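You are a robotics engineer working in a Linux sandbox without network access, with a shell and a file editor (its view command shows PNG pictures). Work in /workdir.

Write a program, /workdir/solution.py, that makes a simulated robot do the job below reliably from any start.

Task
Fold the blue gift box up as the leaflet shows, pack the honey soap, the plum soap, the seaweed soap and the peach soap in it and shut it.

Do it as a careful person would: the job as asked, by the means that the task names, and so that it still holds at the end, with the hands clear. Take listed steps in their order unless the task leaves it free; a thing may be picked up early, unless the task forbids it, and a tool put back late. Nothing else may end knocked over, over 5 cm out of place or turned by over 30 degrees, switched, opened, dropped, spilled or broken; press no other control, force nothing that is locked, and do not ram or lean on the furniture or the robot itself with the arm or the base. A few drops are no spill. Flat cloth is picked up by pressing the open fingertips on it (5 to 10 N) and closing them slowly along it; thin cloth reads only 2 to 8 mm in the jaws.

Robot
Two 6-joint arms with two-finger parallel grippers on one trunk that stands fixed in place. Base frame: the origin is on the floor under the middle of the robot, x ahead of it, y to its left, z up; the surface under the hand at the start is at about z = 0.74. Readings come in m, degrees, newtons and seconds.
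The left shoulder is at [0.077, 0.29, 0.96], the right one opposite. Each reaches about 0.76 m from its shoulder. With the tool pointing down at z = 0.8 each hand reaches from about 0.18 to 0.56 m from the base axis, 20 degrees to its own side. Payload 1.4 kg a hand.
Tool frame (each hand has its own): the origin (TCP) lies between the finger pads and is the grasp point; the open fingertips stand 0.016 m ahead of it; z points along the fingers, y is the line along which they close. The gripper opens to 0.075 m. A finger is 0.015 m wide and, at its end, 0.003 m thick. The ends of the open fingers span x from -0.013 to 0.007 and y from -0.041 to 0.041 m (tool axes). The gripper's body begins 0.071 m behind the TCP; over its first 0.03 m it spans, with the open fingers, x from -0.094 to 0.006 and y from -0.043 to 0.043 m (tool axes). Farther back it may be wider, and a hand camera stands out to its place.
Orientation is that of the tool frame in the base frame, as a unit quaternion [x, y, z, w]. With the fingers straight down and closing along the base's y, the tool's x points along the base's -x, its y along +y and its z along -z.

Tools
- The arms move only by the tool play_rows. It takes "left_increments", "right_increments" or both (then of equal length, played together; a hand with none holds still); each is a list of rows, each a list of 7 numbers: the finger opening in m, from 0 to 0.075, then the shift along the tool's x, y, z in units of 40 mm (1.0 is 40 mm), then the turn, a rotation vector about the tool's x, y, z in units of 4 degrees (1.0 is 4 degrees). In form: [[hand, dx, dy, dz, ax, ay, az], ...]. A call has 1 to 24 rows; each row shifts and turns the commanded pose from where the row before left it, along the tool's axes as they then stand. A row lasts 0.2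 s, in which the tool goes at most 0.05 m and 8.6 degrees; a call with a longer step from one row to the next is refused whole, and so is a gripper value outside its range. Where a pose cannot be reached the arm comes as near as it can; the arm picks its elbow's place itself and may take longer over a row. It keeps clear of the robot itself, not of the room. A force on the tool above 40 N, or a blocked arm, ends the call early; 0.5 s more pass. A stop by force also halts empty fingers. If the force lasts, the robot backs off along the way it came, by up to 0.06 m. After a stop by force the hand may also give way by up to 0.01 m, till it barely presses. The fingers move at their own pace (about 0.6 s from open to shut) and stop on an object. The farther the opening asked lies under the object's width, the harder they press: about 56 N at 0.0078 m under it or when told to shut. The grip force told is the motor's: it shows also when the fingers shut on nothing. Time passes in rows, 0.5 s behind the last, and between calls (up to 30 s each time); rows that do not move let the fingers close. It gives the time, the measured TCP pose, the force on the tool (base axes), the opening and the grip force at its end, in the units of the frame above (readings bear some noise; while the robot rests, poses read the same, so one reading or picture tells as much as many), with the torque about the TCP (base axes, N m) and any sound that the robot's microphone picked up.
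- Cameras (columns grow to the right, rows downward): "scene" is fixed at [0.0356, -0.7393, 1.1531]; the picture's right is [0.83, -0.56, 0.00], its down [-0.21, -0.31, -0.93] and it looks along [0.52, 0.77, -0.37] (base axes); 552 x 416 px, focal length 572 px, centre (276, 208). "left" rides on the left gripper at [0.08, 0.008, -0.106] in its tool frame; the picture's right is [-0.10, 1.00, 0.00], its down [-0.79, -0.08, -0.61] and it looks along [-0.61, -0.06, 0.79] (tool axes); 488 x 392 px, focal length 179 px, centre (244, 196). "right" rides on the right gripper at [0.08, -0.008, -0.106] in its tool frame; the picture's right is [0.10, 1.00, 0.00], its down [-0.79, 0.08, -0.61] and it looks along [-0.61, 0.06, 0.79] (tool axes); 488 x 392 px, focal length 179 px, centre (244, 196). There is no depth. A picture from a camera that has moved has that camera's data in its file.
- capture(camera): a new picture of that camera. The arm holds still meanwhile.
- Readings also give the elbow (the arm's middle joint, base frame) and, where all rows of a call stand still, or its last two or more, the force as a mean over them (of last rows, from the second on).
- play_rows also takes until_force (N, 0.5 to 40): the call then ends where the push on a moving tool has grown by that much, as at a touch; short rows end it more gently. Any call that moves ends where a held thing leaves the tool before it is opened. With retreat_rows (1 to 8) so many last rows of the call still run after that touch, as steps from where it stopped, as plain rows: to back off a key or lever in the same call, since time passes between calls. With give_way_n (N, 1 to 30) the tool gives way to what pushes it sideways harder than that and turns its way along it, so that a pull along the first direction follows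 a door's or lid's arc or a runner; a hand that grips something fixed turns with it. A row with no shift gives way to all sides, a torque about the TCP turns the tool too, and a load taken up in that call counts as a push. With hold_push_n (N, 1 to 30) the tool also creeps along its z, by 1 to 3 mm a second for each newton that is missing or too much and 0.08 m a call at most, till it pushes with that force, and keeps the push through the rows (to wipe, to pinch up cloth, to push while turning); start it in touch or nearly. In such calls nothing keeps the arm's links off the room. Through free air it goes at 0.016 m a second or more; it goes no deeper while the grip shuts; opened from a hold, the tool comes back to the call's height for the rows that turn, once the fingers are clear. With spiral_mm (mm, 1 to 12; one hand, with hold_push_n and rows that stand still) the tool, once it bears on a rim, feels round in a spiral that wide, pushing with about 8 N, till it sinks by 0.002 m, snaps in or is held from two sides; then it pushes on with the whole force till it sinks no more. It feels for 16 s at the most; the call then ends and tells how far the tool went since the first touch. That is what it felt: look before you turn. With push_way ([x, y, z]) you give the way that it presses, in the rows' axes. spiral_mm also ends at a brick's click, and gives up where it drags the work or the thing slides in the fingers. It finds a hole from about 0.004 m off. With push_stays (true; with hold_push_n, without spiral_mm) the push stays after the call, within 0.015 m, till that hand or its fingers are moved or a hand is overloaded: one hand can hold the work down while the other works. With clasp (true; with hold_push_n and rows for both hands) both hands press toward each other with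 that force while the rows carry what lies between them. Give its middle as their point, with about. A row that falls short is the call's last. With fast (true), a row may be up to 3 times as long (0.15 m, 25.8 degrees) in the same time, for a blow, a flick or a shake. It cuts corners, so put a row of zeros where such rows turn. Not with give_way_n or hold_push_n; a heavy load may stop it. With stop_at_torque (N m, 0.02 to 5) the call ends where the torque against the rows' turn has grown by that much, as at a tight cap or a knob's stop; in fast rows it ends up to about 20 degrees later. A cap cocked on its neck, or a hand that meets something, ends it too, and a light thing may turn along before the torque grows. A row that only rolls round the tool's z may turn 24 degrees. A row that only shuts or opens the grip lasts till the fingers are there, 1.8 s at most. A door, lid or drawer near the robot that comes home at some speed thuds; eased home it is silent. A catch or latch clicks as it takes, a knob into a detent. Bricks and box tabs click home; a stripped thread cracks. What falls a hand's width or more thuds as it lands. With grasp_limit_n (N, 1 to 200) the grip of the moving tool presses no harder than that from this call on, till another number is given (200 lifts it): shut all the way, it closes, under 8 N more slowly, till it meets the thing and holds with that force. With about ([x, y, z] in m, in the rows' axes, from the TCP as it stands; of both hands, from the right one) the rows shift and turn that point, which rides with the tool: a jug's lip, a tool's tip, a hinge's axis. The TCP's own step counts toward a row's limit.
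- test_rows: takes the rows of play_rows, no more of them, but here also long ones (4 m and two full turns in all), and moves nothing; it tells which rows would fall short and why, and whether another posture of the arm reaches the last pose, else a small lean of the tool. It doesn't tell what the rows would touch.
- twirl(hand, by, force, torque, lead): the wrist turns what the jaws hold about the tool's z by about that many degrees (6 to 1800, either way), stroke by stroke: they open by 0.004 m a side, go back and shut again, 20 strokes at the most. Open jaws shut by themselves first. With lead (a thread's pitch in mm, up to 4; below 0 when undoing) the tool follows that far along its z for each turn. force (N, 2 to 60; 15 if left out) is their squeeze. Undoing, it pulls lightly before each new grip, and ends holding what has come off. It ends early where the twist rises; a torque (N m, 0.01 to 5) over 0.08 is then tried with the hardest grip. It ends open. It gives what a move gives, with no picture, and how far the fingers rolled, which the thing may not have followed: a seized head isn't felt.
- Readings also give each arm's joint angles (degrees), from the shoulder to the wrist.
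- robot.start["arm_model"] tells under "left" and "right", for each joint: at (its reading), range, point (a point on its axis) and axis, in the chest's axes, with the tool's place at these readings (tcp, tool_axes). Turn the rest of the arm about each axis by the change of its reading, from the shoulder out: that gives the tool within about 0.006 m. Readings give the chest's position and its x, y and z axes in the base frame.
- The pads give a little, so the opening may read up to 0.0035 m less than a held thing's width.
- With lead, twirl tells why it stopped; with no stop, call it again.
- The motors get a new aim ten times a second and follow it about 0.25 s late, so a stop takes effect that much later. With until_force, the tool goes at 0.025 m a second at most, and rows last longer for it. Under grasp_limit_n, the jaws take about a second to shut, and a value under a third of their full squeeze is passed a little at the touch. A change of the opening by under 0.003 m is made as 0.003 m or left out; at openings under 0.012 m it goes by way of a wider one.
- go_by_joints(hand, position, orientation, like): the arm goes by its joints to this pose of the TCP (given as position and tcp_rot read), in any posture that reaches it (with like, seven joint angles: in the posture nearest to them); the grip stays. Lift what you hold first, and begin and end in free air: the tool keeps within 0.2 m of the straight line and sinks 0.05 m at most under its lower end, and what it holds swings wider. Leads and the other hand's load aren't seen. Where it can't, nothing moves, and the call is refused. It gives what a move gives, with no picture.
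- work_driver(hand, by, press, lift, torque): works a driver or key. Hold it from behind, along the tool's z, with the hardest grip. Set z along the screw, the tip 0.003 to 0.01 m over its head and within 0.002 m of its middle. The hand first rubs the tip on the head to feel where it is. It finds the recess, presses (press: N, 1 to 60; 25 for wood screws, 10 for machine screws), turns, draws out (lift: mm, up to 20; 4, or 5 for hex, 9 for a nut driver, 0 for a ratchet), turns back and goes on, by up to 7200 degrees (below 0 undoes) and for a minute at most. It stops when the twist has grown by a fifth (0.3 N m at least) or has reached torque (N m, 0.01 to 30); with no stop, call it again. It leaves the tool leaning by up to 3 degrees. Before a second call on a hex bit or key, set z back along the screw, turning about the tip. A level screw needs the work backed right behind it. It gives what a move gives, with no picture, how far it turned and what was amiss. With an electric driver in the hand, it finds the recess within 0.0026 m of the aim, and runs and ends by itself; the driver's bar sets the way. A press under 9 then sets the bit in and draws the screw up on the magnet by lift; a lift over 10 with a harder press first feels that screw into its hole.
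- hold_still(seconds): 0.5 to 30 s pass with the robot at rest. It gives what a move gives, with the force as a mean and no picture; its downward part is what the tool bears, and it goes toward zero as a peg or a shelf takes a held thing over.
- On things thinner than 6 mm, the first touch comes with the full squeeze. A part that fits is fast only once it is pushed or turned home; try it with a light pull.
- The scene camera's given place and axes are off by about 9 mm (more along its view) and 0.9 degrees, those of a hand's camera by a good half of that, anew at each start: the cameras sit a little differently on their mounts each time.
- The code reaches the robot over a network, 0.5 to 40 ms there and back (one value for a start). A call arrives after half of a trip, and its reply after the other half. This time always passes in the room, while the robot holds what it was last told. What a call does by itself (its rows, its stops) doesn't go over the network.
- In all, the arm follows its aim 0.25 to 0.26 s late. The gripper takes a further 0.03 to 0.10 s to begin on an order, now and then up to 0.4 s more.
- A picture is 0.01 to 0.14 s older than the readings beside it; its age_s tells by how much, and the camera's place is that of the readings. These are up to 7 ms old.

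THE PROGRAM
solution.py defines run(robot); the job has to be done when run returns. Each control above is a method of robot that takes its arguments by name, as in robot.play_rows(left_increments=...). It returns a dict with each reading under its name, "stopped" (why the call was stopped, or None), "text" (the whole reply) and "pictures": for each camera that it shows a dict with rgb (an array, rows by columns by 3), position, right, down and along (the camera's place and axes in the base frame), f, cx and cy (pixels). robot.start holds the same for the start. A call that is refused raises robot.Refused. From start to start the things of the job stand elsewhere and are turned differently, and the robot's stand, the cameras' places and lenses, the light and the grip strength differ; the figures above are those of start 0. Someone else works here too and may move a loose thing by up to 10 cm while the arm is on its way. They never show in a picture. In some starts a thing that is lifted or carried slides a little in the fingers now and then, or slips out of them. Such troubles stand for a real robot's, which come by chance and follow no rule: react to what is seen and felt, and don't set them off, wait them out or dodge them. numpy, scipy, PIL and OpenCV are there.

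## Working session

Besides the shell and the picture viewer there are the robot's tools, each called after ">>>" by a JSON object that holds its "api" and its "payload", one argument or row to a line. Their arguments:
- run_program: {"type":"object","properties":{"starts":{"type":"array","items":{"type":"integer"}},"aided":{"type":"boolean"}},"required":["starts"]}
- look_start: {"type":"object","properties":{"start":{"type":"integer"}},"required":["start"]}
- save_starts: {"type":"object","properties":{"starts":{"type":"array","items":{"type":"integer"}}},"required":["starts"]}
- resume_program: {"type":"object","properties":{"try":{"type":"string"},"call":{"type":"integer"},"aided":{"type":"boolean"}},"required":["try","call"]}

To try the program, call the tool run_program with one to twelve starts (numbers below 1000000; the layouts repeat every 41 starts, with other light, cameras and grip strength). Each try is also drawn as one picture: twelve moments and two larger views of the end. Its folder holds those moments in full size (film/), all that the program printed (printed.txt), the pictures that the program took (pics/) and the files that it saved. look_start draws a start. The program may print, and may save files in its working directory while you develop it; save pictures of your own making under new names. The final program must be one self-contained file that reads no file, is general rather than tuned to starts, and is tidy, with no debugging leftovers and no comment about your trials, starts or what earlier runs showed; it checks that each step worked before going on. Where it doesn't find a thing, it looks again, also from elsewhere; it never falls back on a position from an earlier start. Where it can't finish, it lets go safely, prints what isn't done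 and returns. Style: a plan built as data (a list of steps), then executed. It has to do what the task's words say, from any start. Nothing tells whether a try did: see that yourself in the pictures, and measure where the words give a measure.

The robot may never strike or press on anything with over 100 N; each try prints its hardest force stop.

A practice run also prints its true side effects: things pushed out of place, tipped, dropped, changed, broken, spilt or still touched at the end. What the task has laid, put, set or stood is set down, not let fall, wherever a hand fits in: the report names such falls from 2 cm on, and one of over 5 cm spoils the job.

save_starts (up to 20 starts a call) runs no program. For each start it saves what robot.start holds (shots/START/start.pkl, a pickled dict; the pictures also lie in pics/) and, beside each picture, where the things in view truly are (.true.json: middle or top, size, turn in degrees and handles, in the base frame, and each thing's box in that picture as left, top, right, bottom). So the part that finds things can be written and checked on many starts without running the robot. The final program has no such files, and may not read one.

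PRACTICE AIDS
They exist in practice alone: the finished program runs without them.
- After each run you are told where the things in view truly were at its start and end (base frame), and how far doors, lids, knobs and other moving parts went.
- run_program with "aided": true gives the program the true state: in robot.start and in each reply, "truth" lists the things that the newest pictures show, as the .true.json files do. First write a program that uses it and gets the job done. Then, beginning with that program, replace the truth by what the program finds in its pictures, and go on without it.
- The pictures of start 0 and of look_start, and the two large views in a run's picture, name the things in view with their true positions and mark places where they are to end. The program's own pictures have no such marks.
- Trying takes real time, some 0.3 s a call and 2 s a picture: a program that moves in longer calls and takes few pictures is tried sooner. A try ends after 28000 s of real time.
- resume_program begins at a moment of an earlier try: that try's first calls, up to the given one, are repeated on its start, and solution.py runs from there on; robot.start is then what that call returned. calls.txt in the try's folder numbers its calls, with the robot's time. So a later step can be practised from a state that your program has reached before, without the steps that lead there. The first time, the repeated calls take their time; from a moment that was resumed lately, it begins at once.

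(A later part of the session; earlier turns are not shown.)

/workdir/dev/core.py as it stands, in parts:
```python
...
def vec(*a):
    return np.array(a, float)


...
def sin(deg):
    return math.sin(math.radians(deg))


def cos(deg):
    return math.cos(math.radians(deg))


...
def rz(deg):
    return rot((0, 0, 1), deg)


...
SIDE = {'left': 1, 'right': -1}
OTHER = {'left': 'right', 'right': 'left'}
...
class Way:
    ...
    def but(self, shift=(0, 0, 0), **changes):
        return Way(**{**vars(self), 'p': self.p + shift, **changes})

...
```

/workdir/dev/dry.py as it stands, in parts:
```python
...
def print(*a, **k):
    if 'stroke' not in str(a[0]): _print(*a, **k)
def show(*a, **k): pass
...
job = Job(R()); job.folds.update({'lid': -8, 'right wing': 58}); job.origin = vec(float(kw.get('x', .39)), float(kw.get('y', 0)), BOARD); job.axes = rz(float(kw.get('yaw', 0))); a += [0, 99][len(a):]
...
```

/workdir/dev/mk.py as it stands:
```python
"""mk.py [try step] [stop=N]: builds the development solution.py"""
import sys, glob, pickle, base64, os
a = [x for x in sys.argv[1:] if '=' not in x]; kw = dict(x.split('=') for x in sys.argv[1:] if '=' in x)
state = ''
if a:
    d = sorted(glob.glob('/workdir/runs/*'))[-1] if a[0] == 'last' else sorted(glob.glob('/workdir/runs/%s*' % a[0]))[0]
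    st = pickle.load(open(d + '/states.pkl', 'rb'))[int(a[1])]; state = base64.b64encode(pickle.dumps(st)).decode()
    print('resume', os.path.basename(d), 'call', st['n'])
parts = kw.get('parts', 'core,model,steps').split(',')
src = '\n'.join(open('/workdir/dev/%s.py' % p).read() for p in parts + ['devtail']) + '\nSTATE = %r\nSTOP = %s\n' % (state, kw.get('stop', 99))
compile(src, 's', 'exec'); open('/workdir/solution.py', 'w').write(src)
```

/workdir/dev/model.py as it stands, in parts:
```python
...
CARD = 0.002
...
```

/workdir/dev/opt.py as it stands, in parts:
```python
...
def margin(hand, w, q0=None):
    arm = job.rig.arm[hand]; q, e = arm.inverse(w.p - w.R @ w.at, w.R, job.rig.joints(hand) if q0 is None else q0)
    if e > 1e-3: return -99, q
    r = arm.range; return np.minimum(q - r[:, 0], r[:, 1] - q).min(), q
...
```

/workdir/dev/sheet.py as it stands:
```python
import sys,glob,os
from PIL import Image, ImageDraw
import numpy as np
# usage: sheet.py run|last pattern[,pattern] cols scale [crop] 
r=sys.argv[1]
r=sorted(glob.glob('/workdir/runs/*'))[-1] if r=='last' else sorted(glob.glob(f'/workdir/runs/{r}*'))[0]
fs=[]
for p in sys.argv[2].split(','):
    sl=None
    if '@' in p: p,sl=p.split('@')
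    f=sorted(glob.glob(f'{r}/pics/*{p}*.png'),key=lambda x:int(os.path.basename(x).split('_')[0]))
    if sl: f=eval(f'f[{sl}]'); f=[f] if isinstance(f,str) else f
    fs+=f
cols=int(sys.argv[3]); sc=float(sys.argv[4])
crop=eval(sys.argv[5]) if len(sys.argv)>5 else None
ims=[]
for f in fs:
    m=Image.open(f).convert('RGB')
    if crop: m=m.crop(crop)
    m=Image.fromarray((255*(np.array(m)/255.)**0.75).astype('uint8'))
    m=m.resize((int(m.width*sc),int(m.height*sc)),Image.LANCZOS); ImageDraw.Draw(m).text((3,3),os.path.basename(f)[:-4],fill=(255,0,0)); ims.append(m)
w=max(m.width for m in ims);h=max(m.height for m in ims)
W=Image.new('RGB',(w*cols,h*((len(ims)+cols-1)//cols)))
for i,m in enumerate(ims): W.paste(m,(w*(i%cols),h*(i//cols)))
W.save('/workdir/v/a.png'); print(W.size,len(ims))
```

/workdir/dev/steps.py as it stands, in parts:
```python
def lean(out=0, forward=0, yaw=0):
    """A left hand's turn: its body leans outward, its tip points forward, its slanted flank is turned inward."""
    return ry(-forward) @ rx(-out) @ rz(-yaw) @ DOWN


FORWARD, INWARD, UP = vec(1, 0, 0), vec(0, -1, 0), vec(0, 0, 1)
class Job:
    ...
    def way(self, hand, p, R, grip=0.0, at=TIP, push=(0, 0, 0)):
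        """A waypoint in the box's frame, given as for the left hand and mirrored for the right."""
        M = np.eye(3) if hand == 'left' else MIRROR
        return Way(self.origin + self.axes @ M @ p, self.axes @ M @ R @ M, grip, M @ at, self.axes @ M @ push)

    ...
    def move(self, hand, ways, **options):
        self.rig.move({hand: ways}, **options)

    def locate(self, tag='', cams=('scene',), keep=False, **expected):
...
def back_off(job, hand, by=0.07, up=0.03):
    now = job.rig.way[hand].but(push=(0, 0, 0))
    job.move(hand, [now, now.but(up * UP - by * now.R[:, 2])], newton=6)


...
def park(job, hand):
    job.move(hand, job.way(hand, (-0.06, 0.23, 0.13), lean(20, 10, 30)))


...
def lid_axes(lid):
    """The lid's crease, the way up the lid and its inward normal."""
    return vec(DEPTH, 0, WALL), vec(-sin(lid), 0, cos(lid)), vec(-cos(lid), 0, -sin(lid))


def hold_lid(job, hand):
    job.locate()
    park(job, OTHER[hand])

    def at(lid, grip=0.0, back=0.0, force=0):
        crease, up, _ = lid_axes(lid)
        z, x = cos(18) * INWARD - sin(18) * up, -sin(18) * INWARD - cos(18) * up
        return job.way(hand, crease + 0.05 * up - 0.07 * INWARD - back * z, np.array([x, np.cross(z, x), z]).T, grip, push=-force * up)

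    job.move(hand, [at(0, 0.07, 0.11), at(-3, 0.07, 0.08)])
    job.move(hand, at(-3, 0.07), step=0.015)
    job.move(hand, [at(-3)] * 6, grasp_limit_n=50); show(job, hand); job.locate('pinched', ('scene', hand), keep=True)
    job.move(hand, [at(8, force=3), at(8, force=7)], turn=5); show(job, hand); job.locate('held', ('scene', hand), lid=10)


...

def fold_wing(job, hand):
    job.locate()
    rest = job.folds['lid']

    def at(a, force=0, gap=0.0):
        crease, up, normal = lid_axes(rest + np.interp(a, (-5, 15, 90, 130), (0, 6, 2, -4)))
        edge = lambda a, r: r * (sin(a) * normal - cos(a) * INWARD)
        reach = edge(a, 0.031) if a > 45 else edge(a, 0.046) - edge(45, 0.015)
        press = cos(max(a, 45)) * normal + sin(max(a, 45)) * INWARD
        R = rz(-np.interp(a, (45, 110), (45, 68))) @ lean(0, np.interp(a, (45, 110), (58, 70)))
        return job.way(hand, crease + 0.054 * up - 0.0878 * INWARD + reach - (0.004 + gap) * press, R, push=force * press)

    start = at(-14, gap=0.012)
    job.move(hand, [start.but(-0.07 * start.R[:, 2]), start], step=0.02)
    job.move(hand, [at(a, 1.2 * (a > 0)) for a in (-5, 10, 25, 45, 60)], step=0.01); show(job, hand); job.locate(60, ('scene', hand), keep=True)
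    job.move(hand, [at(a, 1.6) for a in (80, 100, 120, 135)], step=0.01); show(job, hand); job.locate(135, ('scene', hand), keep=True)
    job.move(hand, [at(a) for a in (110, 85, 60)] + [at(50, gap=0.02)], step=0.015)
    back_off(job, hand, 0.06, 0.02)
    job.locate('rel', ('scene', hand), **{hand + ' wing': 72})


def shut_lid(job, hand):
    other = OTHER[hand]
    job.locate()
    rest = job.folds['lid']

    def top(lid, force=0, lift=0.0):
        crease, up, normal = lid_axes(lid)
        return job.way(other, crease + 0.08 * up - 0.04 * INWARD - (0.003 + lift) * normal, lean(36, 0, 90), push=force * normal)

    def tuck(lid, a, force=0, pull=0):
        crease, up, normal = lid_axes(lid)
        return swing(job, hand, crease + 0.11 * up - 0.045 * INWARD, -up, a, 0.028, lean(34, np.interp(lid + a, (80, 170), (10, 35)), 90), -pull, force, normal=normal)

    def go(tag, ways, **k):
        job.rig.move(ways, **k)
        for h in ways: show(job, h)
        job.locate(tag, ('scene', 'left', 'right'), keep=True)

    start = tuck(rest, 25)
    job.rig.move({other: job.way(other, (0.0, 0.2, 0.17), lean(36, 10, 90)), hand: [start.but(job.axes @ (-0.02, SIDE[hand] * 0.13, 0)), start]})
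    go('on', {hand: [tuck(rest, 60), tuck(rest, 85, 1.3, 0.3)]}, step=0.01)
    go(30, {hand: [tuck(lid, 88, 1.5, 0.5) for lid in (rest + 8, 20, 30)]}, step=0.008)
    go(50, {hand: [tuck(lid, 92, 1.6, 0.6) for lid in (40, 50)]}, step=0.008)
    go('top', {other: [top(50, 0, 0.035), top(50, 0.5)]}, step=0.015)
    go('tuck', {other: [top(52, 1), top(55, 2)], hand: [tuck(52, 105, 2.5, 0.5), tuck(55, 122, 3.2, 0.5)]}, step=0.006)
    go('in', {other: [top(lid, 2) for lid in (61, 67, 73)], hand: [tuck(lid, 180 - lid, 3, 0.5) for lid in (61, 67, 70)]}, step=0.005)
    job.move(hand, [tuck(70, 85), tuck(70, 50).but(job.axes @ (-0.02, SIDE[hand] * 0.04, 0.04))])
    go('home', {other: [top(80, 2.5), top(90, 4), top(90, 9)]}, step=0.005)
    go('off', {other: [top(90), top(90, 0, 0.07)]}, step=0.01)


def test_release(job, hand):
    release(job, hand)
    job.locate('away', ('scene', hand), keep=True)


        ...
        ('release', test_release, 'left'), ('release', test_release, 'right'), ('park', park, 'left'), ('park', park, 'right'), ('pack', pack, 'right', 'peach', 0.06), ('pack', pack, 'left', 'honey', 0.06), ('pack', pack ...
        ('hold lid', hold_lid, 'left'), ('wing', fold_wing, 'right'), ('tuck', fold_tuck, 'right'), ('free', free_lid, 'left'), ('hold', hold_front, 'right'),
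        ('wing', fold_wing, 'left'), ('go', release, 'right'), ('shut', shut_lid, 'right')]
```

```bash
cd /workdir && python3 - <<'E'
import re
s=open('dev/steps.py').read()
a=s.index('def hold_lid('); b=s.index('def fold_wing(')
new='''def on_tuck(job, hand, lid, tuck, grip=0.0, back=0.0, force=0):
    crease, up, _ = lid_axes(lid)
    along = lid_axes(lid + tuck)[1]
    z, x = cos(12) * INWARD - sin(12) * along, -sin(12) * INWARD - cos(12) * along
    p = crease + 0.11 * up + 0.022 * along - 0.064 * INWARD - back * z
    return job.way(hand, p, np.array([x, np.cross(z, x), z]).T, grip, push=-force * up)


def hold_tuck(job, hand):
    job.locate()
    park(job, OTHER[hand])
    lid = job.folds['lid']
    job.move(hand, [on_tuck(job, hand, lid, 0, 0.06, back) for back in (0.09, 0.05)])
    job.move(hand, on_tuck(job, hand, lid, 0, 0.06), step=0.015)
    job.move(hand, [on_tuck(job, hand, lid, 0)] * 6, grasp_limit_n=40); show(job, hand); job.locate('pinched', ('scene', hand), keep=True)
    job.move(hand, [on_tuck(job, hand, lid, 0, force=4), on_tuck(job, hand, 8, 0, force=4), on_tuck(job, hand, 8, 0, force=6)], turn=5)
    show(job, hand); job.locate('held', ('scene', hand), lid=8)


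def fold_tuck(job, hand):
    job.move(hand, [on_tuck(job, hand, 8, a, force=5) for a in range(20, 61, 20)]); show(job, hand); job.locate(60, ('scene', 'right'), keep=True)
    job.move(hand, [on_tuck(job, hand, 8, a, force=5) for a in range(80, 121, 20)]); show(job, hand); job.locate(120, ('scene', 'right'), keep=True)
    job.move(hand, [on_tuck(job, hand, 4, a, force=3) for a in (100, 80, 62)])
    job.move(hand, [on_tuck(job, hand, 2, 62)] + [on_tuck(job, hand, 2, 62, 0.04)] * 3 + [on_tuck(job, hand, 2, 62, 0.04, 0.09)])
    job.locate('free', ('scene', hand), lid=2, tuck=62)


'''
s=s[:a]+new+s[b:]
s=s.replace("('hold lid', hold_lid, 'left'), ('wing', fold_wing, 'right'), ('tuck', fold_tuck, 'right'), ('free', free_lid, 'left'), ('hold', hold_front, 'right'),","('hold tuck', hold_tuck, 'left'), ('wing', fold_wing, 'right'), ('tuck', fold_tuck, 'left'), ('hold', hold_front, 'right'),")
open('dev/steps.py','w').write(s)
E
python3 dev/dry.py 34 41
```

```text
   ridge [-0.026  0.093  0.064]
   ridge [-0.026  0.093  0.064]
   score 18.0
   score 19.2
   score 18.0
   score 19.2
34 hold tuck
    hold_tuck 408 {'l IK': -19, 'l J4': 0, 'l J5': 10}
    hold_tuck 409 {'l J5': 10}
35 wing
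36 tuck
    fold_tuck 417 {'l J4': 0, 'l IK': -422}
    fold_tuck 418 {'l IK': -425, 'l J4': 0}
    fold_tuck 419 {'l J5': 6}
37 hold
    hold_front 231 {'r wrist/tuck': 7}
    hold_front 232 {'r wrist/tuck': 7}
38 wing
39 go
    release 238 {'r wrist/tuck': 7}
    back_off 44 {'r wrist/tuck': 7}
40 shut
    go 458 {'l palm/tuck': 0}
    go 458 {'l palm/tuck': 0, 'l palm/left wing': 1}
    go 458 {'l palm/tuck': 0, 'l palm/left wing': 2}
    go 458 {'l palm/tuck': 1, 'l palm/left wing': 3}
```

```bash
cd /workdir && cat > /tmp/t.py <<'E'
exec(open('/workdir/dev/opt.py').read())
print(job.rig.arm['left'].range.T)
def W(hand,lid,tuck,d,fl,Y=.064,r=.022):
    crease, up, _ = lid_axes(lid); along = lid_axes(lid + tuck)[1]
    z, x = cos(d) * INWARD - sin(d) * along, fl*(-sin(d) * INWARD - cos(d) * along)
    return job.way(hand, crease + 0.11 * up + r * along - Y * INWARD, np.array([x, np.cross(z, x), z]).T)
for fl in (1,-1):
  for d in (-20,0,15,30,45,60):
    for lid in (-20,8,30):
        q=None; out=[]
        for t in (0,30,60,90,120):
            m,q2=margin('left',W('left',lid,t,d,fl),q); out.append(round(m)); q=q2 if m>-90 else q
        print(fl,d,lid,out,end=' | ')
    print()
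E
python3 /tmp/t.py
```

```text
[[-148.  -88.    2.  -88.    2. -118.]
 [ 173.  118.  175.   88.  178.  118.]]
1 -20 -20 [-99, -99, -99, -99, -99] | 1 -20 8 [-99, -99, -99, -99, 9] | 1 -20 30 [-99, -99, -99, 9, 3] | Traceback (most recent call last):
  File "/tmp/t.py", line 14, in <module>
    print()
    ~~~~~^^
  File "<string>", line 68, in print
IndexError: tuple index out of range
```

```bash
cd /workdir && sed -i "s/if 'stroke' not in str(a\[0\]): _print/if not a or not any(w in str(a[0]) for w in ('stroke', 'ridge', 'score')): _print/" dev/dry.py && python3 /tmp/t.py
```

```text
[[-148.  -88.    2.  -88.    2. -118.]
 [ 173.  118.  175.   88.  178.  118.]]
1 -20 -20 [-99, -99, -99, -99, -99] | 1 -20 8 [-99, -99, -99, -99, 9] | 1 -20 30 [-99, -99, -99, 9, 3] | 
1 0 -20 [5, 5, 6, 6, 1] | 1 0 8 [6, 7, 2, -99, -99] | 1 0 30 [6, -99, -99, -99, -99] | 
1 15 -20 [13, 17, 22, 21, -99] | 1 15 8 [18, 24, 18, -99, -99] | 1 15 30 [24, 16, -99, -99, -99] | 
1 30 -20 [10, 33, 41, 24, -99] | 1 30 8 [34, 38, 18, -99, -99] | 1 30 30 [34, 12, -99, -99, -99] | 
1 45 -20 [-99, 48, 49, 26, -99] | 1 45 8 [50, 42, 17, -99, -99] | 1 45 30 [40, 14, -99, -99, -99] | 
1 60 -20 [-99, 36, 52, 30, -99] | 1 60 8 [38, 49, 22, -99, -99] | 1 60 30 [49, 21, -99, -99, -99] | 
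-1 -20 -20 [-99, -99, -99, -99, -99] | -1 -20 8 [-99, -99, -99, -99, 5] | -1 -20 30 [-99, -99, -99, 7, 15] | 
-1 0 -20 [-99, -99, -99, 5, 5] | -1 0 8 [-99, -99, 6, 6, 6] | -1 0 30 [-99, -99, 2, 3, 4] | 
-1 15 -20 [3, 6, 13, 20, 2] | -1 15 8 [3, 11, 20, -99, -99] | -1 15 30 [7, 17, -99, -99, -99] | 
-1 30 -20 [14, 14, 17, 23, -99] | -1 30 8 [12, 15, 22, -99, -99] | -1 30 30 [12, 19, -99, -99, -99] | 
-1 45 -20 [6, 14, 16, 23, -99] | -1 45 8 [12, 14, 21, -99, -99] | -1 45 30 [12, 16, -99, -99, -99] | 
-1 60 -20 [-99, 12, 14, 21, -99] | -1 60 8 [9, 11, 18, -99, -99] | -1 60 30 [8, 14, -99, -99, -99] | 
```

```bash
cd /workdir && python3 - <<'E'
s=open('dev/steps.py').read()
s=s.replace("z, x = cos(12) * INWARD - sin(12) * along, -sin(12) * INWARD - cos(12) * along\n    p = crease + 0.11 * up + 0.022 * along - 0.064 * INWARD - back * z","z, x = cos(32) * INWARD - sin(32) * along, -sin(32) * INWARD - cos(32) * along\n    p = crease + 0.11 * up + 0.017 * along - 0.066 * INWARD + back * -INWARD")
s=s.replace("""    lid = job.folds['lid']
    job.move(hand, [on_tuck(job, hand, lid, 0, 0.06, back) for back in (0.09, 0.05)])
    job.move(hand, on_tuck(job, hand, lid, 0, 0.06), step=0.015)
    job.move(hand, [on_tuck(job, hand, lid, 0)] * 6, grasp_limit_n=40); show(job, hand); job.locate('pinched', ('scene', hand), keep=True)
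    job.move(hand, [on_tuck(job, hand, lid, 0, force=4), on_tuck(job, hand, 8, 0, force=4), on_tuck(job, hand, 8, 0, force=6)], turn=5)""",
"""    lid = job.folds['lid'] + 6
    job.move(hand, [on_tuck(job, hand, lid, 0, 0.07, back) for back in (0.08, 0.04)])
    job.move(hand, on_tuck(job, hand, lid, 0, 0.07), step=0.015)
    job.move(hand, [on_tuck(job, hand, lid, 0)] * 6, grasp_limit_n=40); show(job, hand); job.locate('pinched', ('scene', hand), keep=True)
    job.move(hand, [on_tuck(job, hand, lid, 0, force=4), on_tuck(job, hand, 8, 0, force=4), on_tuck(job, hand, 8, 0, force=6)], turn=5)""")
a=s.index('def fold_tuck('); b=s.index('def fold_wing(')
s=s[:a]+'''def fold_tuck(job, hand):
    job.move(hand, [on_tuck(job, hand, 8 - a / 3, a, force=5) for a in (20, 40, 60)]); show(job, hand); job.locate(60, ('scene', 'right'), keep=True)
    job.move(hand, [on_tuck(job, hand, -22, a, force=4) for a in (85, 105)]); show(job, hand); job.locate(105, ('scene', 'right'), keep=True)
    job.move(hand, [on_tuck(job, hand, lid, a, force=3) for lid, a in ((-12, 80), (0, 54))])
    job.move(hand, [on_tuck(job, hand, 0, 54)] + [on_tuck(job, hand, 0, 54, 0.04)] * 3 + [on_tuck(job, hand, 0, 54, 0.04, 0.08)])
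    job.locate('free', ('scene', hand), lid=0, tuck=54)


'''+s[b:]
a=s.index('def shut_lid('); b=s.index('def test_release(')
s=s[:a]+'''def shut_lid(job, hand):
    job.locate()
    park(job, OTHER[hand])
    rest = job.folds['lid']

    def astride(lid, tuck, pitch, slack=0.0, squeeze=0.0, press=0.0):
        crease, up, normal = lid_axes(lid)
        _, along, inward = lid_axes(lid + tuck)
        grip = min(0.075, (0.034 * sin(tuck) + CARD) / cos(pitch - lid) + slack)
        p = crease + 0.11 * up + 0.034 * along - CARD * inward - 0.02 * INWARD
        return job.way(hand, p, lean(0, pitch, 90), grip, vec(0.002, -grip / 2, 0.016), squeeze * inward + press * normal)

    def on_top(lid, grip, press=0.0, lift=0.0):
        crease, up, normal = lid_axes(lid)
        p = crease + 0.076 * up - CARD * normal - 0.02 * INWARD + lift * UP
        return job.way(hand, p, lean(0, np.interp(lid, (70, 90), (34, 20)), 90), grip, vec(0.002, grip / 2, 0.016), press * normal)

    def go(tag, ways, **k):
        job.move(hand, ways, **k); show(job, hand); job.locate(tag, ('scene', 'left', 'right'), keep=True)

    start = astride(rest, 30, 8, 0.03)
    job.move(hand, [start.but(job.axes @ (-0.02, SIDE[hand] * 0.13, 0.02)), start])
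    go('on', [astride(rest, 54, 8, 0.03), astride(rest + 10, 75, 10, 0.02, 0.8)], step=0.01)
    go(30, [astride(lid, a, 14, 0.01, 1) for lid, a in ((22, 85), (30, 90))], step=0.008)
    go(45, [astride(lid, a, 20, 0.003, 1, 0.3) for lid, a in ((38, 95), (45, 100))], step=0.008)
    go(56, [astride(lid, a, 27, 0, 0.5, 0.7) for lid, a in ((50, 108), (56, 116))], step=0.006)
    go(70, [astride(lid, 116, 34, 0, 0, 1) for lid in (62, 70)], step=0.005)
    go('free', [on_top(70, g, 1.3) for g in (0.05, 0.056, 0.062)], step=0.005)
    go('home', [on_top(80, 0.062, 2), on_top(90, 0.062, 3), on_top(90, 0.062, 6)], step=0.005)
    go('off', [on_top(90, 0.062), on_top(90, 0.062, lift=0.07)], step=0.01)


'''+s[b:]
open('dev/steps.py','w').write(s)
E
python3 dev/dry.py 34 41; python3 - <<'E'
exec(open('/workdir/dev/opt.py').read())
print(lean(0,20,90).round(2))
E
```

```text
34 hold tuck
35 wing
36 tuck
    fold_tuck 417 {'l J4': 2}
    fold_tuck 418 {'l J4': 8}
37 hold
    hold_front 231 {'r wrist/tuck': 6}
    hold_front 232 {'r wrist/tuck': 6}
38 wing
39 go
    release 238 {'r wrist/tuck': 6}
    back_off 44 {'r wrist/tuck': 6}
40 shut
    shut_lid 465 {'r J4': 0, 'r IK': -33}
    go 462 {'r IK': -46, 'r J4': 0}
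[[-0.    0.94  0.34]
 [ 1.    0.    0.  ]
 [-0.    0.34 -0.94]]
```

```bash
cd /workdir && python3 - <<'E'
s=open('dev/steps.py').read()
s=s.replace("return job.way(hand, p, lean(0, pitch, 90), grip, vec(0.002, -grip","return job.way(hand, p, lean(28, pitch, 90), grip, vec(0.002, -grip")
s=s.replace("lean(0, np.interp(lid, (70, 90), (34, 20)), 90), grip","lean(28, np.interp(lid, (70, 90), (34, 20)), 90), grip")
a=s.index("        ('hold tuck'")
s=s[:a]+"""        ('hold', hold_front, 'right'), ('wing', fold_wing, 'left'), ('go', release, 'right'),
        ('hold tuck', hold_tuck, 'left'), ('wing', fold_wing, 'right'), ('tuck', fold_tuck, 'left'), ('shut', shut_lid, 'right')]
"""
s=s.replace("on_tuck(job, hand, -22, a, force=4) for a in (85, 105)","on_tuck(job, hand, -22, a, force=4) for a in (85, 100)")
open('dev/steps.py','w').write(s)
E
python3 dev/dry.py 34 41; python3 dev/mk.py 066 34
```

```text
34 hold
35 wing
36 go
37 hold tuck
38 wing
39 tuck
40 shut
resume 066_start23 call 388
```

>>> {"api": "resume_program", "payload": {
  "try": "066_start23",
  "call": 388,
  "aided": true
}}

```text
start 23: the program ran to its end; ended at 631 s after 85 calls; force stops 0; side effects: gift box lid is still touched; picture: runs/068_start23/film.png
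truly, at the start (base frame, m): blue gift box middle [0.444, -0.01, 0.75], turned -90.0 degrees; honey soap middle [0.576, 0.369, 0.758], turned -109.0 degrees; blue gift box inside top [0.448, -0.01, 0.751], turned -90.0 degrees; plum soap middle [0.37, -0.324, 0.758], turned -51.0 degrees; seaweed soap middle [0.493, 0.327, 0.758], turned 129.0 degrees; peach soap middle [0.5, -0.272, 0.758], turned 41.0 degrees; blue gift box right front ear middle [0.36, -0.128, 0.75], turned to -0.0 degrees (shut 90.0, open 0.0); blue gift box front wall middle [0.358, -0.01, 0.75], turned to 0.0 degrees (shut 90.0, open 0.0); blue gift box right outer wall middle [0.444, -0.136, 0.75], turned to 0.0 degrees (shut 90.0, open 0.0); blue gift box right wall top middle [0.444, -0.168, 0.75], turned to -0.0 degrees (shut 90.0, open 0.0); blue gift box left front ear middle [0.36, 0.108, 0.75], turned to -0.0 degrees (shut 90.0, open 0.0); blue gift box right inner wall middle [0.444, -0.2, 0.75], turned to -0.0 degrees (shut 90.0, open 0.0); blue gift box left outer wall middle [0.444, 0.116, 0.75], turned to 0.0 degrees (shut 90.0, open 0.0); blue gift box right back ear middle [0.528, -0.128, 0.75], turned to 0.0 degrees (shut 90.0, open 0.0); blue gift box back wall middle [0.53, -0.01, 0.75], turned to -0.0 degrees (shut 90.0, open 0.0); gift box work board middle [0.528, -0.01, 0.744], turned -90.0 degrees
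truly, at the end (base frame, m): blue gift box middle [0.341, -0.03, 0.75], turned -91.0 degrees; honey soap middle [0.345, 0.026, 0.76], turned -179.0 degrees; blue gift box inside top [0.345, -0.03, 0.751], turned -91.0 degrees; plum soap middle [0.342, -0.053, 0.76], turned 2.0 degrees; seaweed soap middle [0.339, -0.015, 0.76], turned 1.0 degrees; peach soap middle [0.343, -0.092, 0.76], turned 179.0 degrees; blue gift box lid middle [0.382, -0.03, 0.863], turned to 13.7 degrees (shut 90.0, open 0.0); blue gift box tuck flap middle [0.341, -0.03, 0.914], turned to 79.5 degrees (shut 90.0, open 0.0); blue gift box right lid wing middle [0.359, -0.123, 0.859], turned to 75.2 degrees (shut 90.0, open 0.0); blue gift box right wall top middle [0.34, -0.124, 0.81], turned to 96.9 degrees (shut 90.0, open 0.0); blue gift box back wall middle [0.397, -0.031, 0.78], turned to 91.3 degrees (shut 90.0, open 0.0); blue gift box front wall middle [0.285, -0.029, 0.78], turned to 89.4 degrees (shut 90.0, open 0.0); blue gift box right inner wall middle [0.34, -0.121, 0.78], turned to 83.4 degrees (shut 90.0, open 0.0); blue gift box right outer wall middle [0.34, -0.126, 0.78], turned to 89.6 degrees (shut 90.0, open 0.0); blue gift box left wall top middle [0.343, 0.064, 0.81], turned to 89.4 degrees (shut 90.0, open 0.0); blue gift box right front ear middle [0.308, -0.123, 0.779], turned to 89.5 degrees (shut 90.0, open 0.0)
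truly, parts that move: blue gift box right front ear turns from 90 (shut) to 0 (open) degrees: -0 at the start, -0 to 89.5 on the way, 89.5 at the end; blue gift box front wall turns from 90 (shut) to 0 (open) degrees: 0 at the start, 0 to 89.4 on the way, 89.4 at the end; blue gift box right outer wall turns from 90 (shut) to 0 (open) degrees: 0 at the start, 0 to 89.6 on the way, 89.6 at the end; blue gift box right wall top turns from 90 (shut) to 0 (open) degrees: -0 at the start, -0 to 98.1 on the way, 96.9 at the end; blue gift box left front ear turns from 90 (shut) to 0 (open) degrees: -0 at the start, -0 to -0 on the way, -0 at the end; blue gift box right inner wall turns from 90 (shut) to 0 (open) degrees: -0 at the start, -0 to 87.8 on the way, 83.4 at the end; blue gift box left outer wall turns from 90 (shut) to 0 (open) degrees: 0 at the start, 0 to 89.6 on the way, 89.6 at the end; blue gift box right back ear turns from 90 (shut) to 0 (open) degrees: 0 at the start, 0 to 89.5 on the way, 89.5 at the end
```

```bash
cd /workdir && cat > dev/lg <<'E'
#!/bin/bash
/workdir/dev/log $1 | sed -E 's/(bw|fw|lbe|lfe|liw|low|lwt|rbe|rfe|riw|row|rwt)=[-0-9]+ //g'
E
chmod +x dev/lg; dev/lg
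```

```text
STEP 34 hold #388
  #389  l=-10 rlw=-11 [0.393, -0.016, 0.75] -93.0 
 t568  r [-57. -54.  44.] err [ 1. -1. -1.] F [-0.   0.  -7.6] g1.5
STEP 35 wing #392
  #393  l=-9 rlw=-11 [0.398, -0.018, 0.75] -94.0 
 t573  l [ 37. 107. 116.] err [-6. -7.  1.] F [-0.   0.1 -0.1] g0.0
  #397 60 llw=-1 l=-10 rlw=-11 [0.402, -0.022, 0.75] -96.0 
 t575  l [ 44.  69. 118.] err [ 2. -1.  3.] F [ 0.5 -0.7 -0.6] g0.0
  #400 135 llw=-1 l=-10 rlw=-11 [0.402, -0.022, 0.75] -96.0 
  #404 rel llw=-1 l=-10 rlw=-11 [0.401, -0.022, 0.75] -96.0 
STEP 36 go #404
STEP 37 hold tuck #406
  #407  llw=-1 l=-10 rlw=-11 [0.401, -0.022, 0.75] -96.0 
 t590  l [ 64.  66. 187.] err [-2. -0. -2.] F [0.  0.3 0.4] g1.5
  #413 pinched llw=-1 l=-3 rlw=-11 tf=4 [0.402, -0.021, 0.751] -96.0 
 t592  l [ 38.  66. 186.] err [ 2.  1. -7.] F [-0.1  1.2 -4. ] g1.5
  #416 held llw=-1 l=6 rlw=-11 tf=5 [0.402, -0.021, 0.75] -96.0 
STEP 38 wing #416
  #417  llw=-1 l=6 rlw=-11 tf=5 [0.402, -0.021, 0.75] -96.0 
 t597  r [  22. -107.  109.] err [0. 2. 1.] F [-0.4  0.8  0.2] g0.0
  #421 60 llw=-1 l=6 rlw=60 tf=5 [0.402, -0.021, 0.75] -96.0 
 t599  r [ 29. -69. 113.] err [ 1. -2. -1.] F [1.2 1.4 0.3] g0.0
  #424 135 llw=-1 l=6 rlw=154 tf=5 [0.402, -0.021, 0.75] -96.0 
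  #428 rel llw=-1 l=7 rlw=78 tf=5 [0.402, -0.021, 0.75] -96.0 
STEP 39 tuck #428
 t604  l [ 66.  66. 179.] err [-11.   0. -11.] F [ 1.2 -1.2 -4.9] g1.5
  #431 60 llw=-1 l=-1 rlw=78 tf=52 [0.401, -0.02, 0.75] -97.0 
 t606  l [ 81.  66. 166.] err [ -7.  -2. -10.] F [ 0.6 -0.6 -3.3] g1.5
  #434 105 llw=-1 l=-4 rlw=78 tf=90 [0.402, -0.02, 0.753] -97.0 4
  #438 free llw=-1 l=2 rlw=78 tf=44 [0.401, -0.02, 0.75] -96.0 
STEP 40 shut #438
  #439  llw=-1 l=2 rlw=78 tf=44 [0.401, -0.02, 0.75] -96.0 
 t618  r [  0. -20. 172.] err [6. 0. 5.] F [ 0.   0.4 -2.1] g53.6
  #445 on llw=-1 l=17 rlw=78 tf=57 [0.401, -0.02, 0.75] -96.0 
 t620  r [-29. -20. 140.] err [20.  0. 19.] F [ 0.3  2.4 -6.3] g47.4
  #449 30 llw=-1 l=25 rlw=78 tf=93 [0.401, -0.02, 0.75] -96.0 
 t622  r [-43. -20. 111.] err [18.  4. 15.] F [-0.5  0.8 -3.5] g41.8
  #453 45 llw=-1 l=24 rlw=77 tf=121 [0.401, -0.02, 0.75] -96.0 
 t623  r [-42. -20.  88.] err [28.  7. 28.] F [-0.7  1.7 -5.9] g36.6
  #457 56 llw=-1 l=26 rlw=77 tf=139 [0.4, -0.02, 0.75] -96.0 
 t625  r [-46. -20.  64.] err [40. 11. 45.] F [-2.2  2.2 -7.9] g40.7
  #461 70 llw=-1 l=26 rlw=76 tf=150 [0.4, -0.02, 0.75] -96.0 
 t627  r [-15. -20.  88.] err [36.  8. 48.] F [-5.5  0.6 -5.2] g62.2
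  #465 free llw=-1 l=26 rlw=76 tf=80 [0.4, -0.02, 0.751] -96.0 1
 t629  r [-20. -20.  62.] err [30.  8. 37.] F [  2.4   3.4 -14.5] g62.2
  #469 home llw=-1 l=25 rlw=75 tf=93 [0.377, -0.018, 0.75] -96.0 
 t631  r [-20. -20. 132.] err [ 3. -3. -3.] F [-2.1 -0.3  2.3] g61.4
  #473 off llw=-1 l=14 rlw=75 tf=80 [0.341, -0.03, 0.75] -91.0 
```

```bash
cd /workdir && dev/log | grep -E '#(389|439|445|449|453|461|473) ' | sed -E 's/(lbe|lfe|rbe|rfe)=[-0-9]+ //g'; ls runs/068_start23/pics | wc -l; python3 dev/sheet.py last "left@0:2,scene@2,left@-6,scene@-6,right@-6" 3 1
```

```text
  #389  bw=90 fw=89 liw=90 low=90 lwt=89 l=-10 riw=88 rlw=-11 row=90 rwt=92 [0.393, -0.016, 0.75] -93.0 
  #439  bw=91 fw=89 liw=90 llw=-1 low=90 lwt=89 l=2 riw=88 rlw=78 row=90 rwt=92 tf=44 [0.401, -0.02, 0.75] -96.0 
  #445 on bw=91 fw=89 liw=90 llw=-1 low=90 lwt=89 l=17 riw=88 rlw=78 row=90 rwt=92 tf=57 [0.401, -0.02, 0.75] -96.0 
  #449 30 bw=91 fw=89 liw=90 llw=-1 low=90 lwt=89 l=25 riw=86 rlw=78 row=90 rwt=94 tf=93 [0.401, -0.02, 0.75] -96.0 
  #453 45 bw=91 fw=89 liw=90 llw=-1 low=90 lwt=89 l=24 riw=86 rlw=77 row=90 rwt=95 tf=121 [0.401, -0.02, 0.75] -96.0 
  #461 70 bw=91 fw=89 liw=90 llw=-1 low=90 lwt=89 l=26 riw=82 rlw=76 row=90 rwt=98 tf=150 [0.4, -0.02, 0.75] -96.0 
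  #473 off bw=91 fw=89 liw=90 llw=-1 low=90 lwt=89 l=14 riw=83 rlw=75 row=90 rwt=97 tf=80 [0.341, -0.03, 0.75] -91.0 
102
(1656, 832) 6
```

View /workdir/v/a.png

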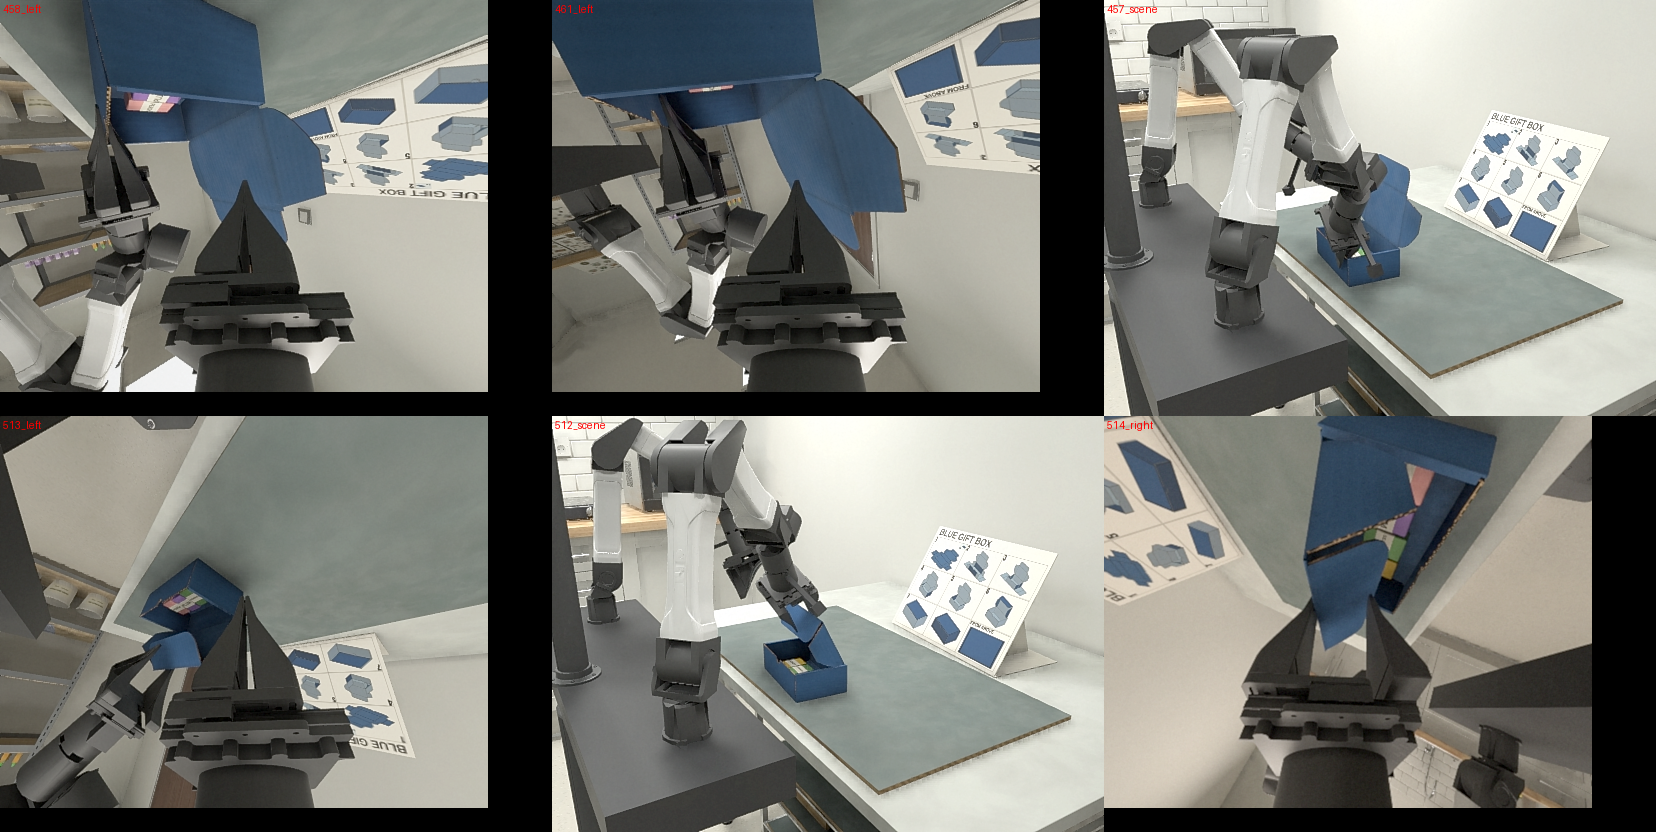

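```bash
cd /workdir && python3 - <<'E'
s=open('dev/steps.py').read()
a=s.index('def fold_wing('); b=s.index('def shut_lid(')
s=s[:a]+'''def fold_wing(job, hand):
    job.locate()
    crease, up, normal = lid_axes(job.folds['lid'])

    def at(a, force=0, gap=0.0):
        edge = lambda a, r: r * (sin(a) * normal - cos(a) * INWARD)
        reach = edge(a, 0.031) if a > 45 else edge(a, 0.046) - edge(45, 0.015)
        press = cos(max(a, 45)) * normal + sin(max(a, 45)) * INWARD
        R = rz(-np.interp(a, (45, 110, 170), (45, 68, 55))) @ lean(0, np.interp(a, (45, 110), (58, 70)))
        return job.way(hand, crease + 0.054 * up - 0.0878 * INWARD + reach - (0.004 + gap) * press, R, push=force * press)

    start = at(-14, gap=0.008)
    aside = start.but(job.axes @ (0, SIDE[hand] * 0.035, 0))
    job.move(hand, [aside.but(-0.06 * start.R[:, 2]), aside, start], step=0.02)
    job.move(hand, [at(a, 1.2 * (a > 0)) for a in (-5, 10, 25, 45, 60)], step=0.01); show(job, hand); job.locate(60, ('scene', hand), keep=True)
    job.move(hand, [at(a, 1.6) for a in (80, 100, 120, 140)], step=0.01); show(job, hand); job.locate(140, ('scene', hand), keep=True)
    job.move(hand, [at(160, 2), at(176, 3)], step=0.01); show(job, hand); job.locate(176, ('scene', hand), keep=True)
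    job.move(hand, [at(a) for a in (150, 125, 100, 75)] + [at(60, gap=0.02)], step=0.015)
    back_off(job, hand, 0.06, 0.02)
    job.locate('rel', ('scene', hand), **{hand + ' wing': 89})


def free_tuck(job, hand):
    now = job.rig.way[hand].but(push=(0, 0, 0))
    job.move(hand, [now] + [now.but(grip=0.04)] * 3 + [now.but(job.axes @ (0, SIDE[hand] * 0.08, 0), grip=0.04)], newton=6)
    job.locate('free', ('scene', hand), lid=0)


'''+s[b:]
s=s.replace("""    job.move(hand, [on_tuck(job, hand, 0, 54)] + [on_tuck(job, hand, 0, 54, 0.04)] * 3 + [on_tuck(job, hand, 0, 54, 0.04, 0.08)])
    job.locate('free', ('scene', hand), lid=0, tuck=54)
""","    job.folds['tuck'] = 45\n")
a=s.index("        ('hold', hold_front, 'right'), ('wing', fold_wing, 'left')")
s=s[:a]+"""        ('hold tuck', hold_tuck, 'right'), ('wing', fold_wing, 'left'), ('go', free_tuck, 'right'),
        ('hold tuck', hold_tuck, 'left'), ('wing', fold_wing, 'right'), ('tuck', fold_tuck, 'left'), ('go', free_tuck, 'left'), ('shut', shut_lid, 'right')]
"""
open('dev/steps.py','w').write(s)
E
python3 dev/dry.py 34 41; python3 dev/mk.py 066 34
```

```text
34 hold tuck
35 wing
36 go
37 hold tuck
38 wing
39 tuck
40 go
41 shut
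resume 066_start23 call 388
```

>>> {"api": "resume_program", "payload": {
  "try": "066_start23",
  "call": 388,
  "aided": true
}}

```text
start 23: the program ran to its end; ended at 635 s after 98 calls; force stops 0; side effects: gift box flap is still touched; picture: runs/069_start23/film.png
truly, at the start (base frame, m): blue gift box middle [0.444, -0.01, 0.75], turned -90.0 degrees; honey soap middle [0.576, 0.369, 0.758], turned -109.0 degrees; blue gift box inside top [0.448, -0.01, 0.751], turned -90.0 degrees; plum soap middle [0.37, -0.324, 0.758], turned -51.0 degrees; seaweed soap middle [0.493, 0.327, 0.758], turned 129.0 degrees; peach soap middle [0.5, -0.272, 0.758], turned 41.0 degrees; blue gift box right front ear middle [0.36, -0.128, 0.75], turned to -0.0 degrees (shut 90.0, open 0.0); blue gift box front wall middle [0.358, -0.01, 0.75], turned to 0.0 degrees (shut 90.0, open 0.0); blue gift box right outer wall middle [0.444, -0.136, 0.75], turned to 0.0 degrees (shut 90.0, open 0.0); blue gift box right wall top middle [0.444, -0.168, 0.75], turned to -0.0 degrees (shut 90.0, open 0.0); blue gift box left front ear middle [0.36, 0.108, 0.75], turned to -0.0 degrees (shut 90.0, open 0.0); blue gift box right inner wall middle [0.444, -0.2, 0.75], turned to -0.0 degrees (shut 90.0, open 0.0); blue gift box left outer wall middle [0.444, 0.116, 0.75], turned to 0.0 degrees (shut 90.0, open 0.0); blue gift box right back ear middle [0.528, -0.128, 0.75], turned to 0.0 degrees (shut 90.0, open 0.0); blue gift box back wall middle [0.53, -0.01, 0.75], turned to -0.0 degrees (shut 90.0, open 0.0); gift box work board middle [0.528, -0.01, 0.744], turned -90.0 degrees
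truly, at the end (base frame, m): blue gift box middle [0.423, -0.01, 0.75], turned -89.0 degrees; honey soap middle [0.421, 0.042, 0.76], turned -177.0 degrees; blue gift box inside top [0.427, -0.01, 0.751], turned -89.0 degrees; plum soap middle [0.426, -0.036, 0.76], turned 2.0 degrees; seaweed soap middle [0.423, 0.003, 0.76], turned 1.0 degrees; peach soap middle [0.424, -0.074, 0.76], turned -179.0 degrees; blue gift box tuck flap middle [0.361, -0.012, 0.868], turned to 41.3 degrees (shut 90.0, open 0.0); blue gift box lid middle [0.433, -0.01, 0.841], turned to 55.0 degrees (shut 90.0, open 0.0); blue gift box front wall middle [0.368, -0.011, 0.78], turned to 90.9 degrees (shut 90.0, open 0.0); blue gift box right lid wing middle [0.421, -0.098, 0.823], turned to 89.4 degrees (shut 90.0, open 0.0); blue gift box right wall top middle [0.425, -0.104, 0.81], turned to 91.5 degrees (shut 90.0, open 0.0); blue gift box right inner wall middle [0.425, -0.101, 0.78], turned to 87.8 degrees (shut 90.0, open 0.0); blue gift box right outer wall middle [0.425, -0.106, 0.78], turned to 89.6 degrees (shut 90.0, open 0.0); blue gift box left lid wing middle [0.417, 0.078, 0.823], turned to 88.6 degrees (shut 90.0, open 0.0); blue gift box left wall top middle [0.421, 0.083, 0.81], turned to 89.4 degrees (shut 90.0, open 0.0); blue gift box back wall middle [0.479, -0.009, 0.78], turned to 90.7 degrees (shut 90.0, open 0.0)
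truly, parts that move: blue gift box right front ear turns from 90 (shut) to 0 (open) degrees: -0 at the start, -0 to 89.5 on the way, 89.5 at the end; blue gift box front wall turns from 90 (shut) to 0 (open) degrees: 0 at the start, 0 to 91.2 on the way, 90.9 at the end; blue gift box right outer wall turns from 90 (shut) to 0 (open) degrees: 0 at the start, 0 to 89.6 on the way, 89.6 at the end; blue gift box right wall top turns from 90 (shut) to 0 (open) degrees: -0 at the start, -0 to 91.5 on the way, 91.5 at the end; blue gift box left front ear turns from 90 (shut) to 0 (open) degrees: -0 at the start, -0 to 89.5 on the way, 89.5 at the end; blue gift box right inner wall turns from 90 (shut) to 0 (open) degrees: -0 at the start, -0 to 87.8 on the way, 87.8 at the end; blue gift box left outer wall turns from 90 (shut) to 0 (open) degrees: 0 at the start, 0 to 89.6 on the way, 89.6 at the end; blue gift box right back ear turns from 90 (shut) to 0 (open) degrees: 0 at the start, 0 to 89.5 on the way, 89.5 at the end
```

```bash
cd /workdir && dev/lg
```

```text
STEP 34 hold tuck #388
  #389  l=-10 rlw=-11 [0.393, -0.016, 0.75] -93.0 
 t569  r [ 64. -66. 187.] err [ 2. -0.  0.] F [-0.1  0.  -0.1] g1.5
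  #395 pinched l=-6 rlw=-11 tf=1 [0.393, -0.015, 0.75] -94.0 
 t571  r [ 38. -66. 186.] err [ 6. -2. -1.] F [-0.2 -0.2 -5.4] g1.5
  #398 held l=3 rlw=-11 tf=4 [0.393, -0.015, 0.75] -94.0 
STEP 35 wing #398
  #399  l=3 rlw=-11 tf=4 [0.393, -0.015, 0.75] -94.0 
 t576  l [ 28. 107. 112.] err [ 0. -1.  1.] F [-1.  -0.9  0.1] g0.0
  #403 60 llw=62 l=3 rlw=-11 tf=3 [0.393, -0.015, 0.75] -94.0 
 t578  l [ 30.  67. 113.] err [ 1. -1.  4.] F [ 1.3 -1.5 -0.7] g0.0
  #406 140 llw=145 l=3 rlw=-11 tf=4 [0.393, -0.015, 0.75] -94.0 
 t579  l [ 47.  57. 114.] err [4. 2. 5.] F [ 3.3 -2.3 -1.1] g0.0
  #409 176 llw=172 l=3 rlw=-11 tf=5 [0.396, -0.014, 0.75] -95.0 
  #413 rel llw=89 l=3 rlw=-11 tf=4 [0.395, -0.015, 0.75] -95.0 
STEP 36 go #413
  #416 free llw=89 l=-2 rlw=-11 tf=1 [0.395, -0.014, 0.75] -95.0 
STEP 37 hold tuck #416
  #417  llw=89 l=-2 rlw=-11 tf=1 [0.395, -0.014, 0.75] -95.0 
 t594  l [ 46.  66. 187.] err [-1. -0. -1.] F [-0.1  0.2  0.3] g1.5
  #423 pinched llw=89 l=3 rlw=-11 tf=5 [0.396, -0.014, 0.75] -95.0 
 t596  l [ 38.  66. 186.] err [ 3.  2. -3.] F [ 0.   0.1 -5.3] g1.5
  #426 held llw=89 l=6 rlw=-11 tf=6 [0.396, -0.014, 0.75] -96.0 
STEP 38 wing #426
  #427  llw=89 l=6 rlw=-11 tf=6 [0.396, -0.014, 0.75] -96.0 
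 t601  r [  26. -107.  111.] err [-1.  2.  2.] F [ 0.4  1.4 -0.6] g0.0
  #431 60 llw=89 l=6 rlw=58 tf=6 [0.396, -0.014, 0.75] -96.0 
 t603  r [ 27. -67. 111.] err [ 1. -1.  1.] F [ 1.7  1.3 -0.1] g0.0
  #434 140 llw=89 l=6 rlw=148 tf=6 [0.396, -0.014, 0.75] -95.0 
 t604  r [ 44. -57. 113.] err [ 3. -4.  1.] F [ 3.6  1.4 -0.5] g0.0
  #437 176 llw=89 l=10 rlw=172 tf=4 [0.406, -0.014, 0.75] -94.0 
  #441 rel llw=89 l=10 rlw=90 tf=4 [0.406, -0.014, 0.75] -94.0 
STEP 39 tuck #441
 t609  l [ 66.  66. 179.] err [-9. -0. -9.] F [ 1.1 -1.2 -4.7] g1.5
  #444 60 llw=89 l=-2 rlw=89 tf=54 [0.405, -0.013, 0.752] -95.0 2
 t611  l [ 81.  66. 166.] err [ -8.  -2. -10.] F [ 1.2 -1.2 -3.4] g1.5
  #447 105 llw=89 l=-3 rlw=89 tf=91 [0.405, -0.013, 0.756] -95.0 6
STEP 40 go #448
  #451 free llw=89 l=2 rlw=89 tf=44 [0.403, -0.013, 0.75] -95.0 
STEP 41 shut #451
  #452  llw=89 l=2 rlw=89 tf=44 [0.403, -0.013, 0.75] -95.0 
 t622  r [ -1. -20. 171.] err [ 4. -0.  3.] F [ 0.1  0.5 -1.8] g54.4
  #458 on llw=89 l=16 rlw=89 tf=68 [0.403, -0.013, 0.75] -95.0 
 t624  r [-29. -20. 140.] err [-3. -0.  3.] F [ 2.   0.9 -3. ] g47.7
  #462 30 llw=89 l=39 rlw=89 tf=81 [0.403, -0.013, 0.75] -95.0 
 t626  r [-43. -20. 111.] err [ 0. -2.  2.] F [ 1.8  1.  -2.9] g40.7
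  #466 45 llw=89 l=58 rlw=89 tf=67 [0.415, -0.013, 0.75] -91.0 
 t627  r [-42. -20.  88.] err [-2. -1.  1.] F [ 2.1  1.1 -2.9] g37.7
  #470 56 llw=89 l=72 rlw=89 tf=57 [0.423, -0.01, 0.75] -89.0 
 t629  r [-46. -20.  64.] err [-3. -1. -2.] F [ 1.1  0.3 -1.6] g40.7
  #474 70 llw=89 l=84 rlw=89 tf=54 [0.423, -0.01, 0.75] -89.0 
 t630  r [-15. -20.  88.] err [-3. -2. -6.] F [-0.4 -0.3  0.2] g61.8
  #478 free llw=89 l=81 rlw=89 tf=52 [0.423, -0.01, 0.75] -89.0 
 t632  r [-20. -20.  62.] err [-0. -4.  4.] F [  3.4   2.3 -11. ] g61.8
  #482 home llw=89 l=89 rlw=89 tf=32 [0.423, -0.01, 0.75] -89.0 
 t635  r [-20. -20. 132.] err [ 0. -1. -3.] F [-1.5 -0.7  1.9] g61.8
  #486 off llw=89 l=55 rlw=89 tf=41 [0.423, -0.01, 0.75] -89.0 
```

```bash
cd /workdir && python3 - <<'E'
s=open('dev/steps.py').read()
s=s.replace("def astride(lid, tuck, pitch, slack=0.0, squeeze=0.0, press=0.0):","def astride(lid, tuck, pitch, slack=0.0, down=0.0, press=0.0):")
s=s.replace("squeeze * inward + press * normal)","press * normal - down * up)")
a=s.index("    go('on', [astride("); b=s.index("    go('free', [on_top(70")
s=s[:a]+'''    go('on', [astride(rest, 45, 8, 0.03), astride(rest + 6, 65, 8, 0.02, 1.5)], step=0.01)
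    go(120, [astride(lid, a, 4, 0.012, f) for lid, a, f in ((12, 85, 2.7), (18, 103, 3.2), (23, 120, 3.2))], step=0.008)
    go('grip', [astride(23, 120, 4, 0, 3)] * 3 + [astride(26, 120, 4, 0, 1, 0.3)], step=0.008, grasp_limit_n=20)
    go(56, [astride(lid, 120, lid - 22, 0, 0.5, 0.9) for lid in (36, 46, 56)], step=0.006)
    go(70, [astride(lid, 120, lid - 22, 0, 0, 1) for lid in (63, 70)], step=0.005)
'''+s[b:]
s=s.replace("np.interp(lid, (70, 90), (34, 20))","np.interp(lid, (70, 90), (40, 20))").replace("for g in (0.05, 0.056, 0.062)], step=0.005)","for g in (0.042, 0.052, 0.062)], step=0.005)")
open('dev/steps.py','w').write(s)
E
python3 dev/dry.py 41 41; python3 dev/mk.py 069 41
```

```text
41 shut
    go 468 {'r palm/tuck': 0}
resume 069_start23 call 451
```

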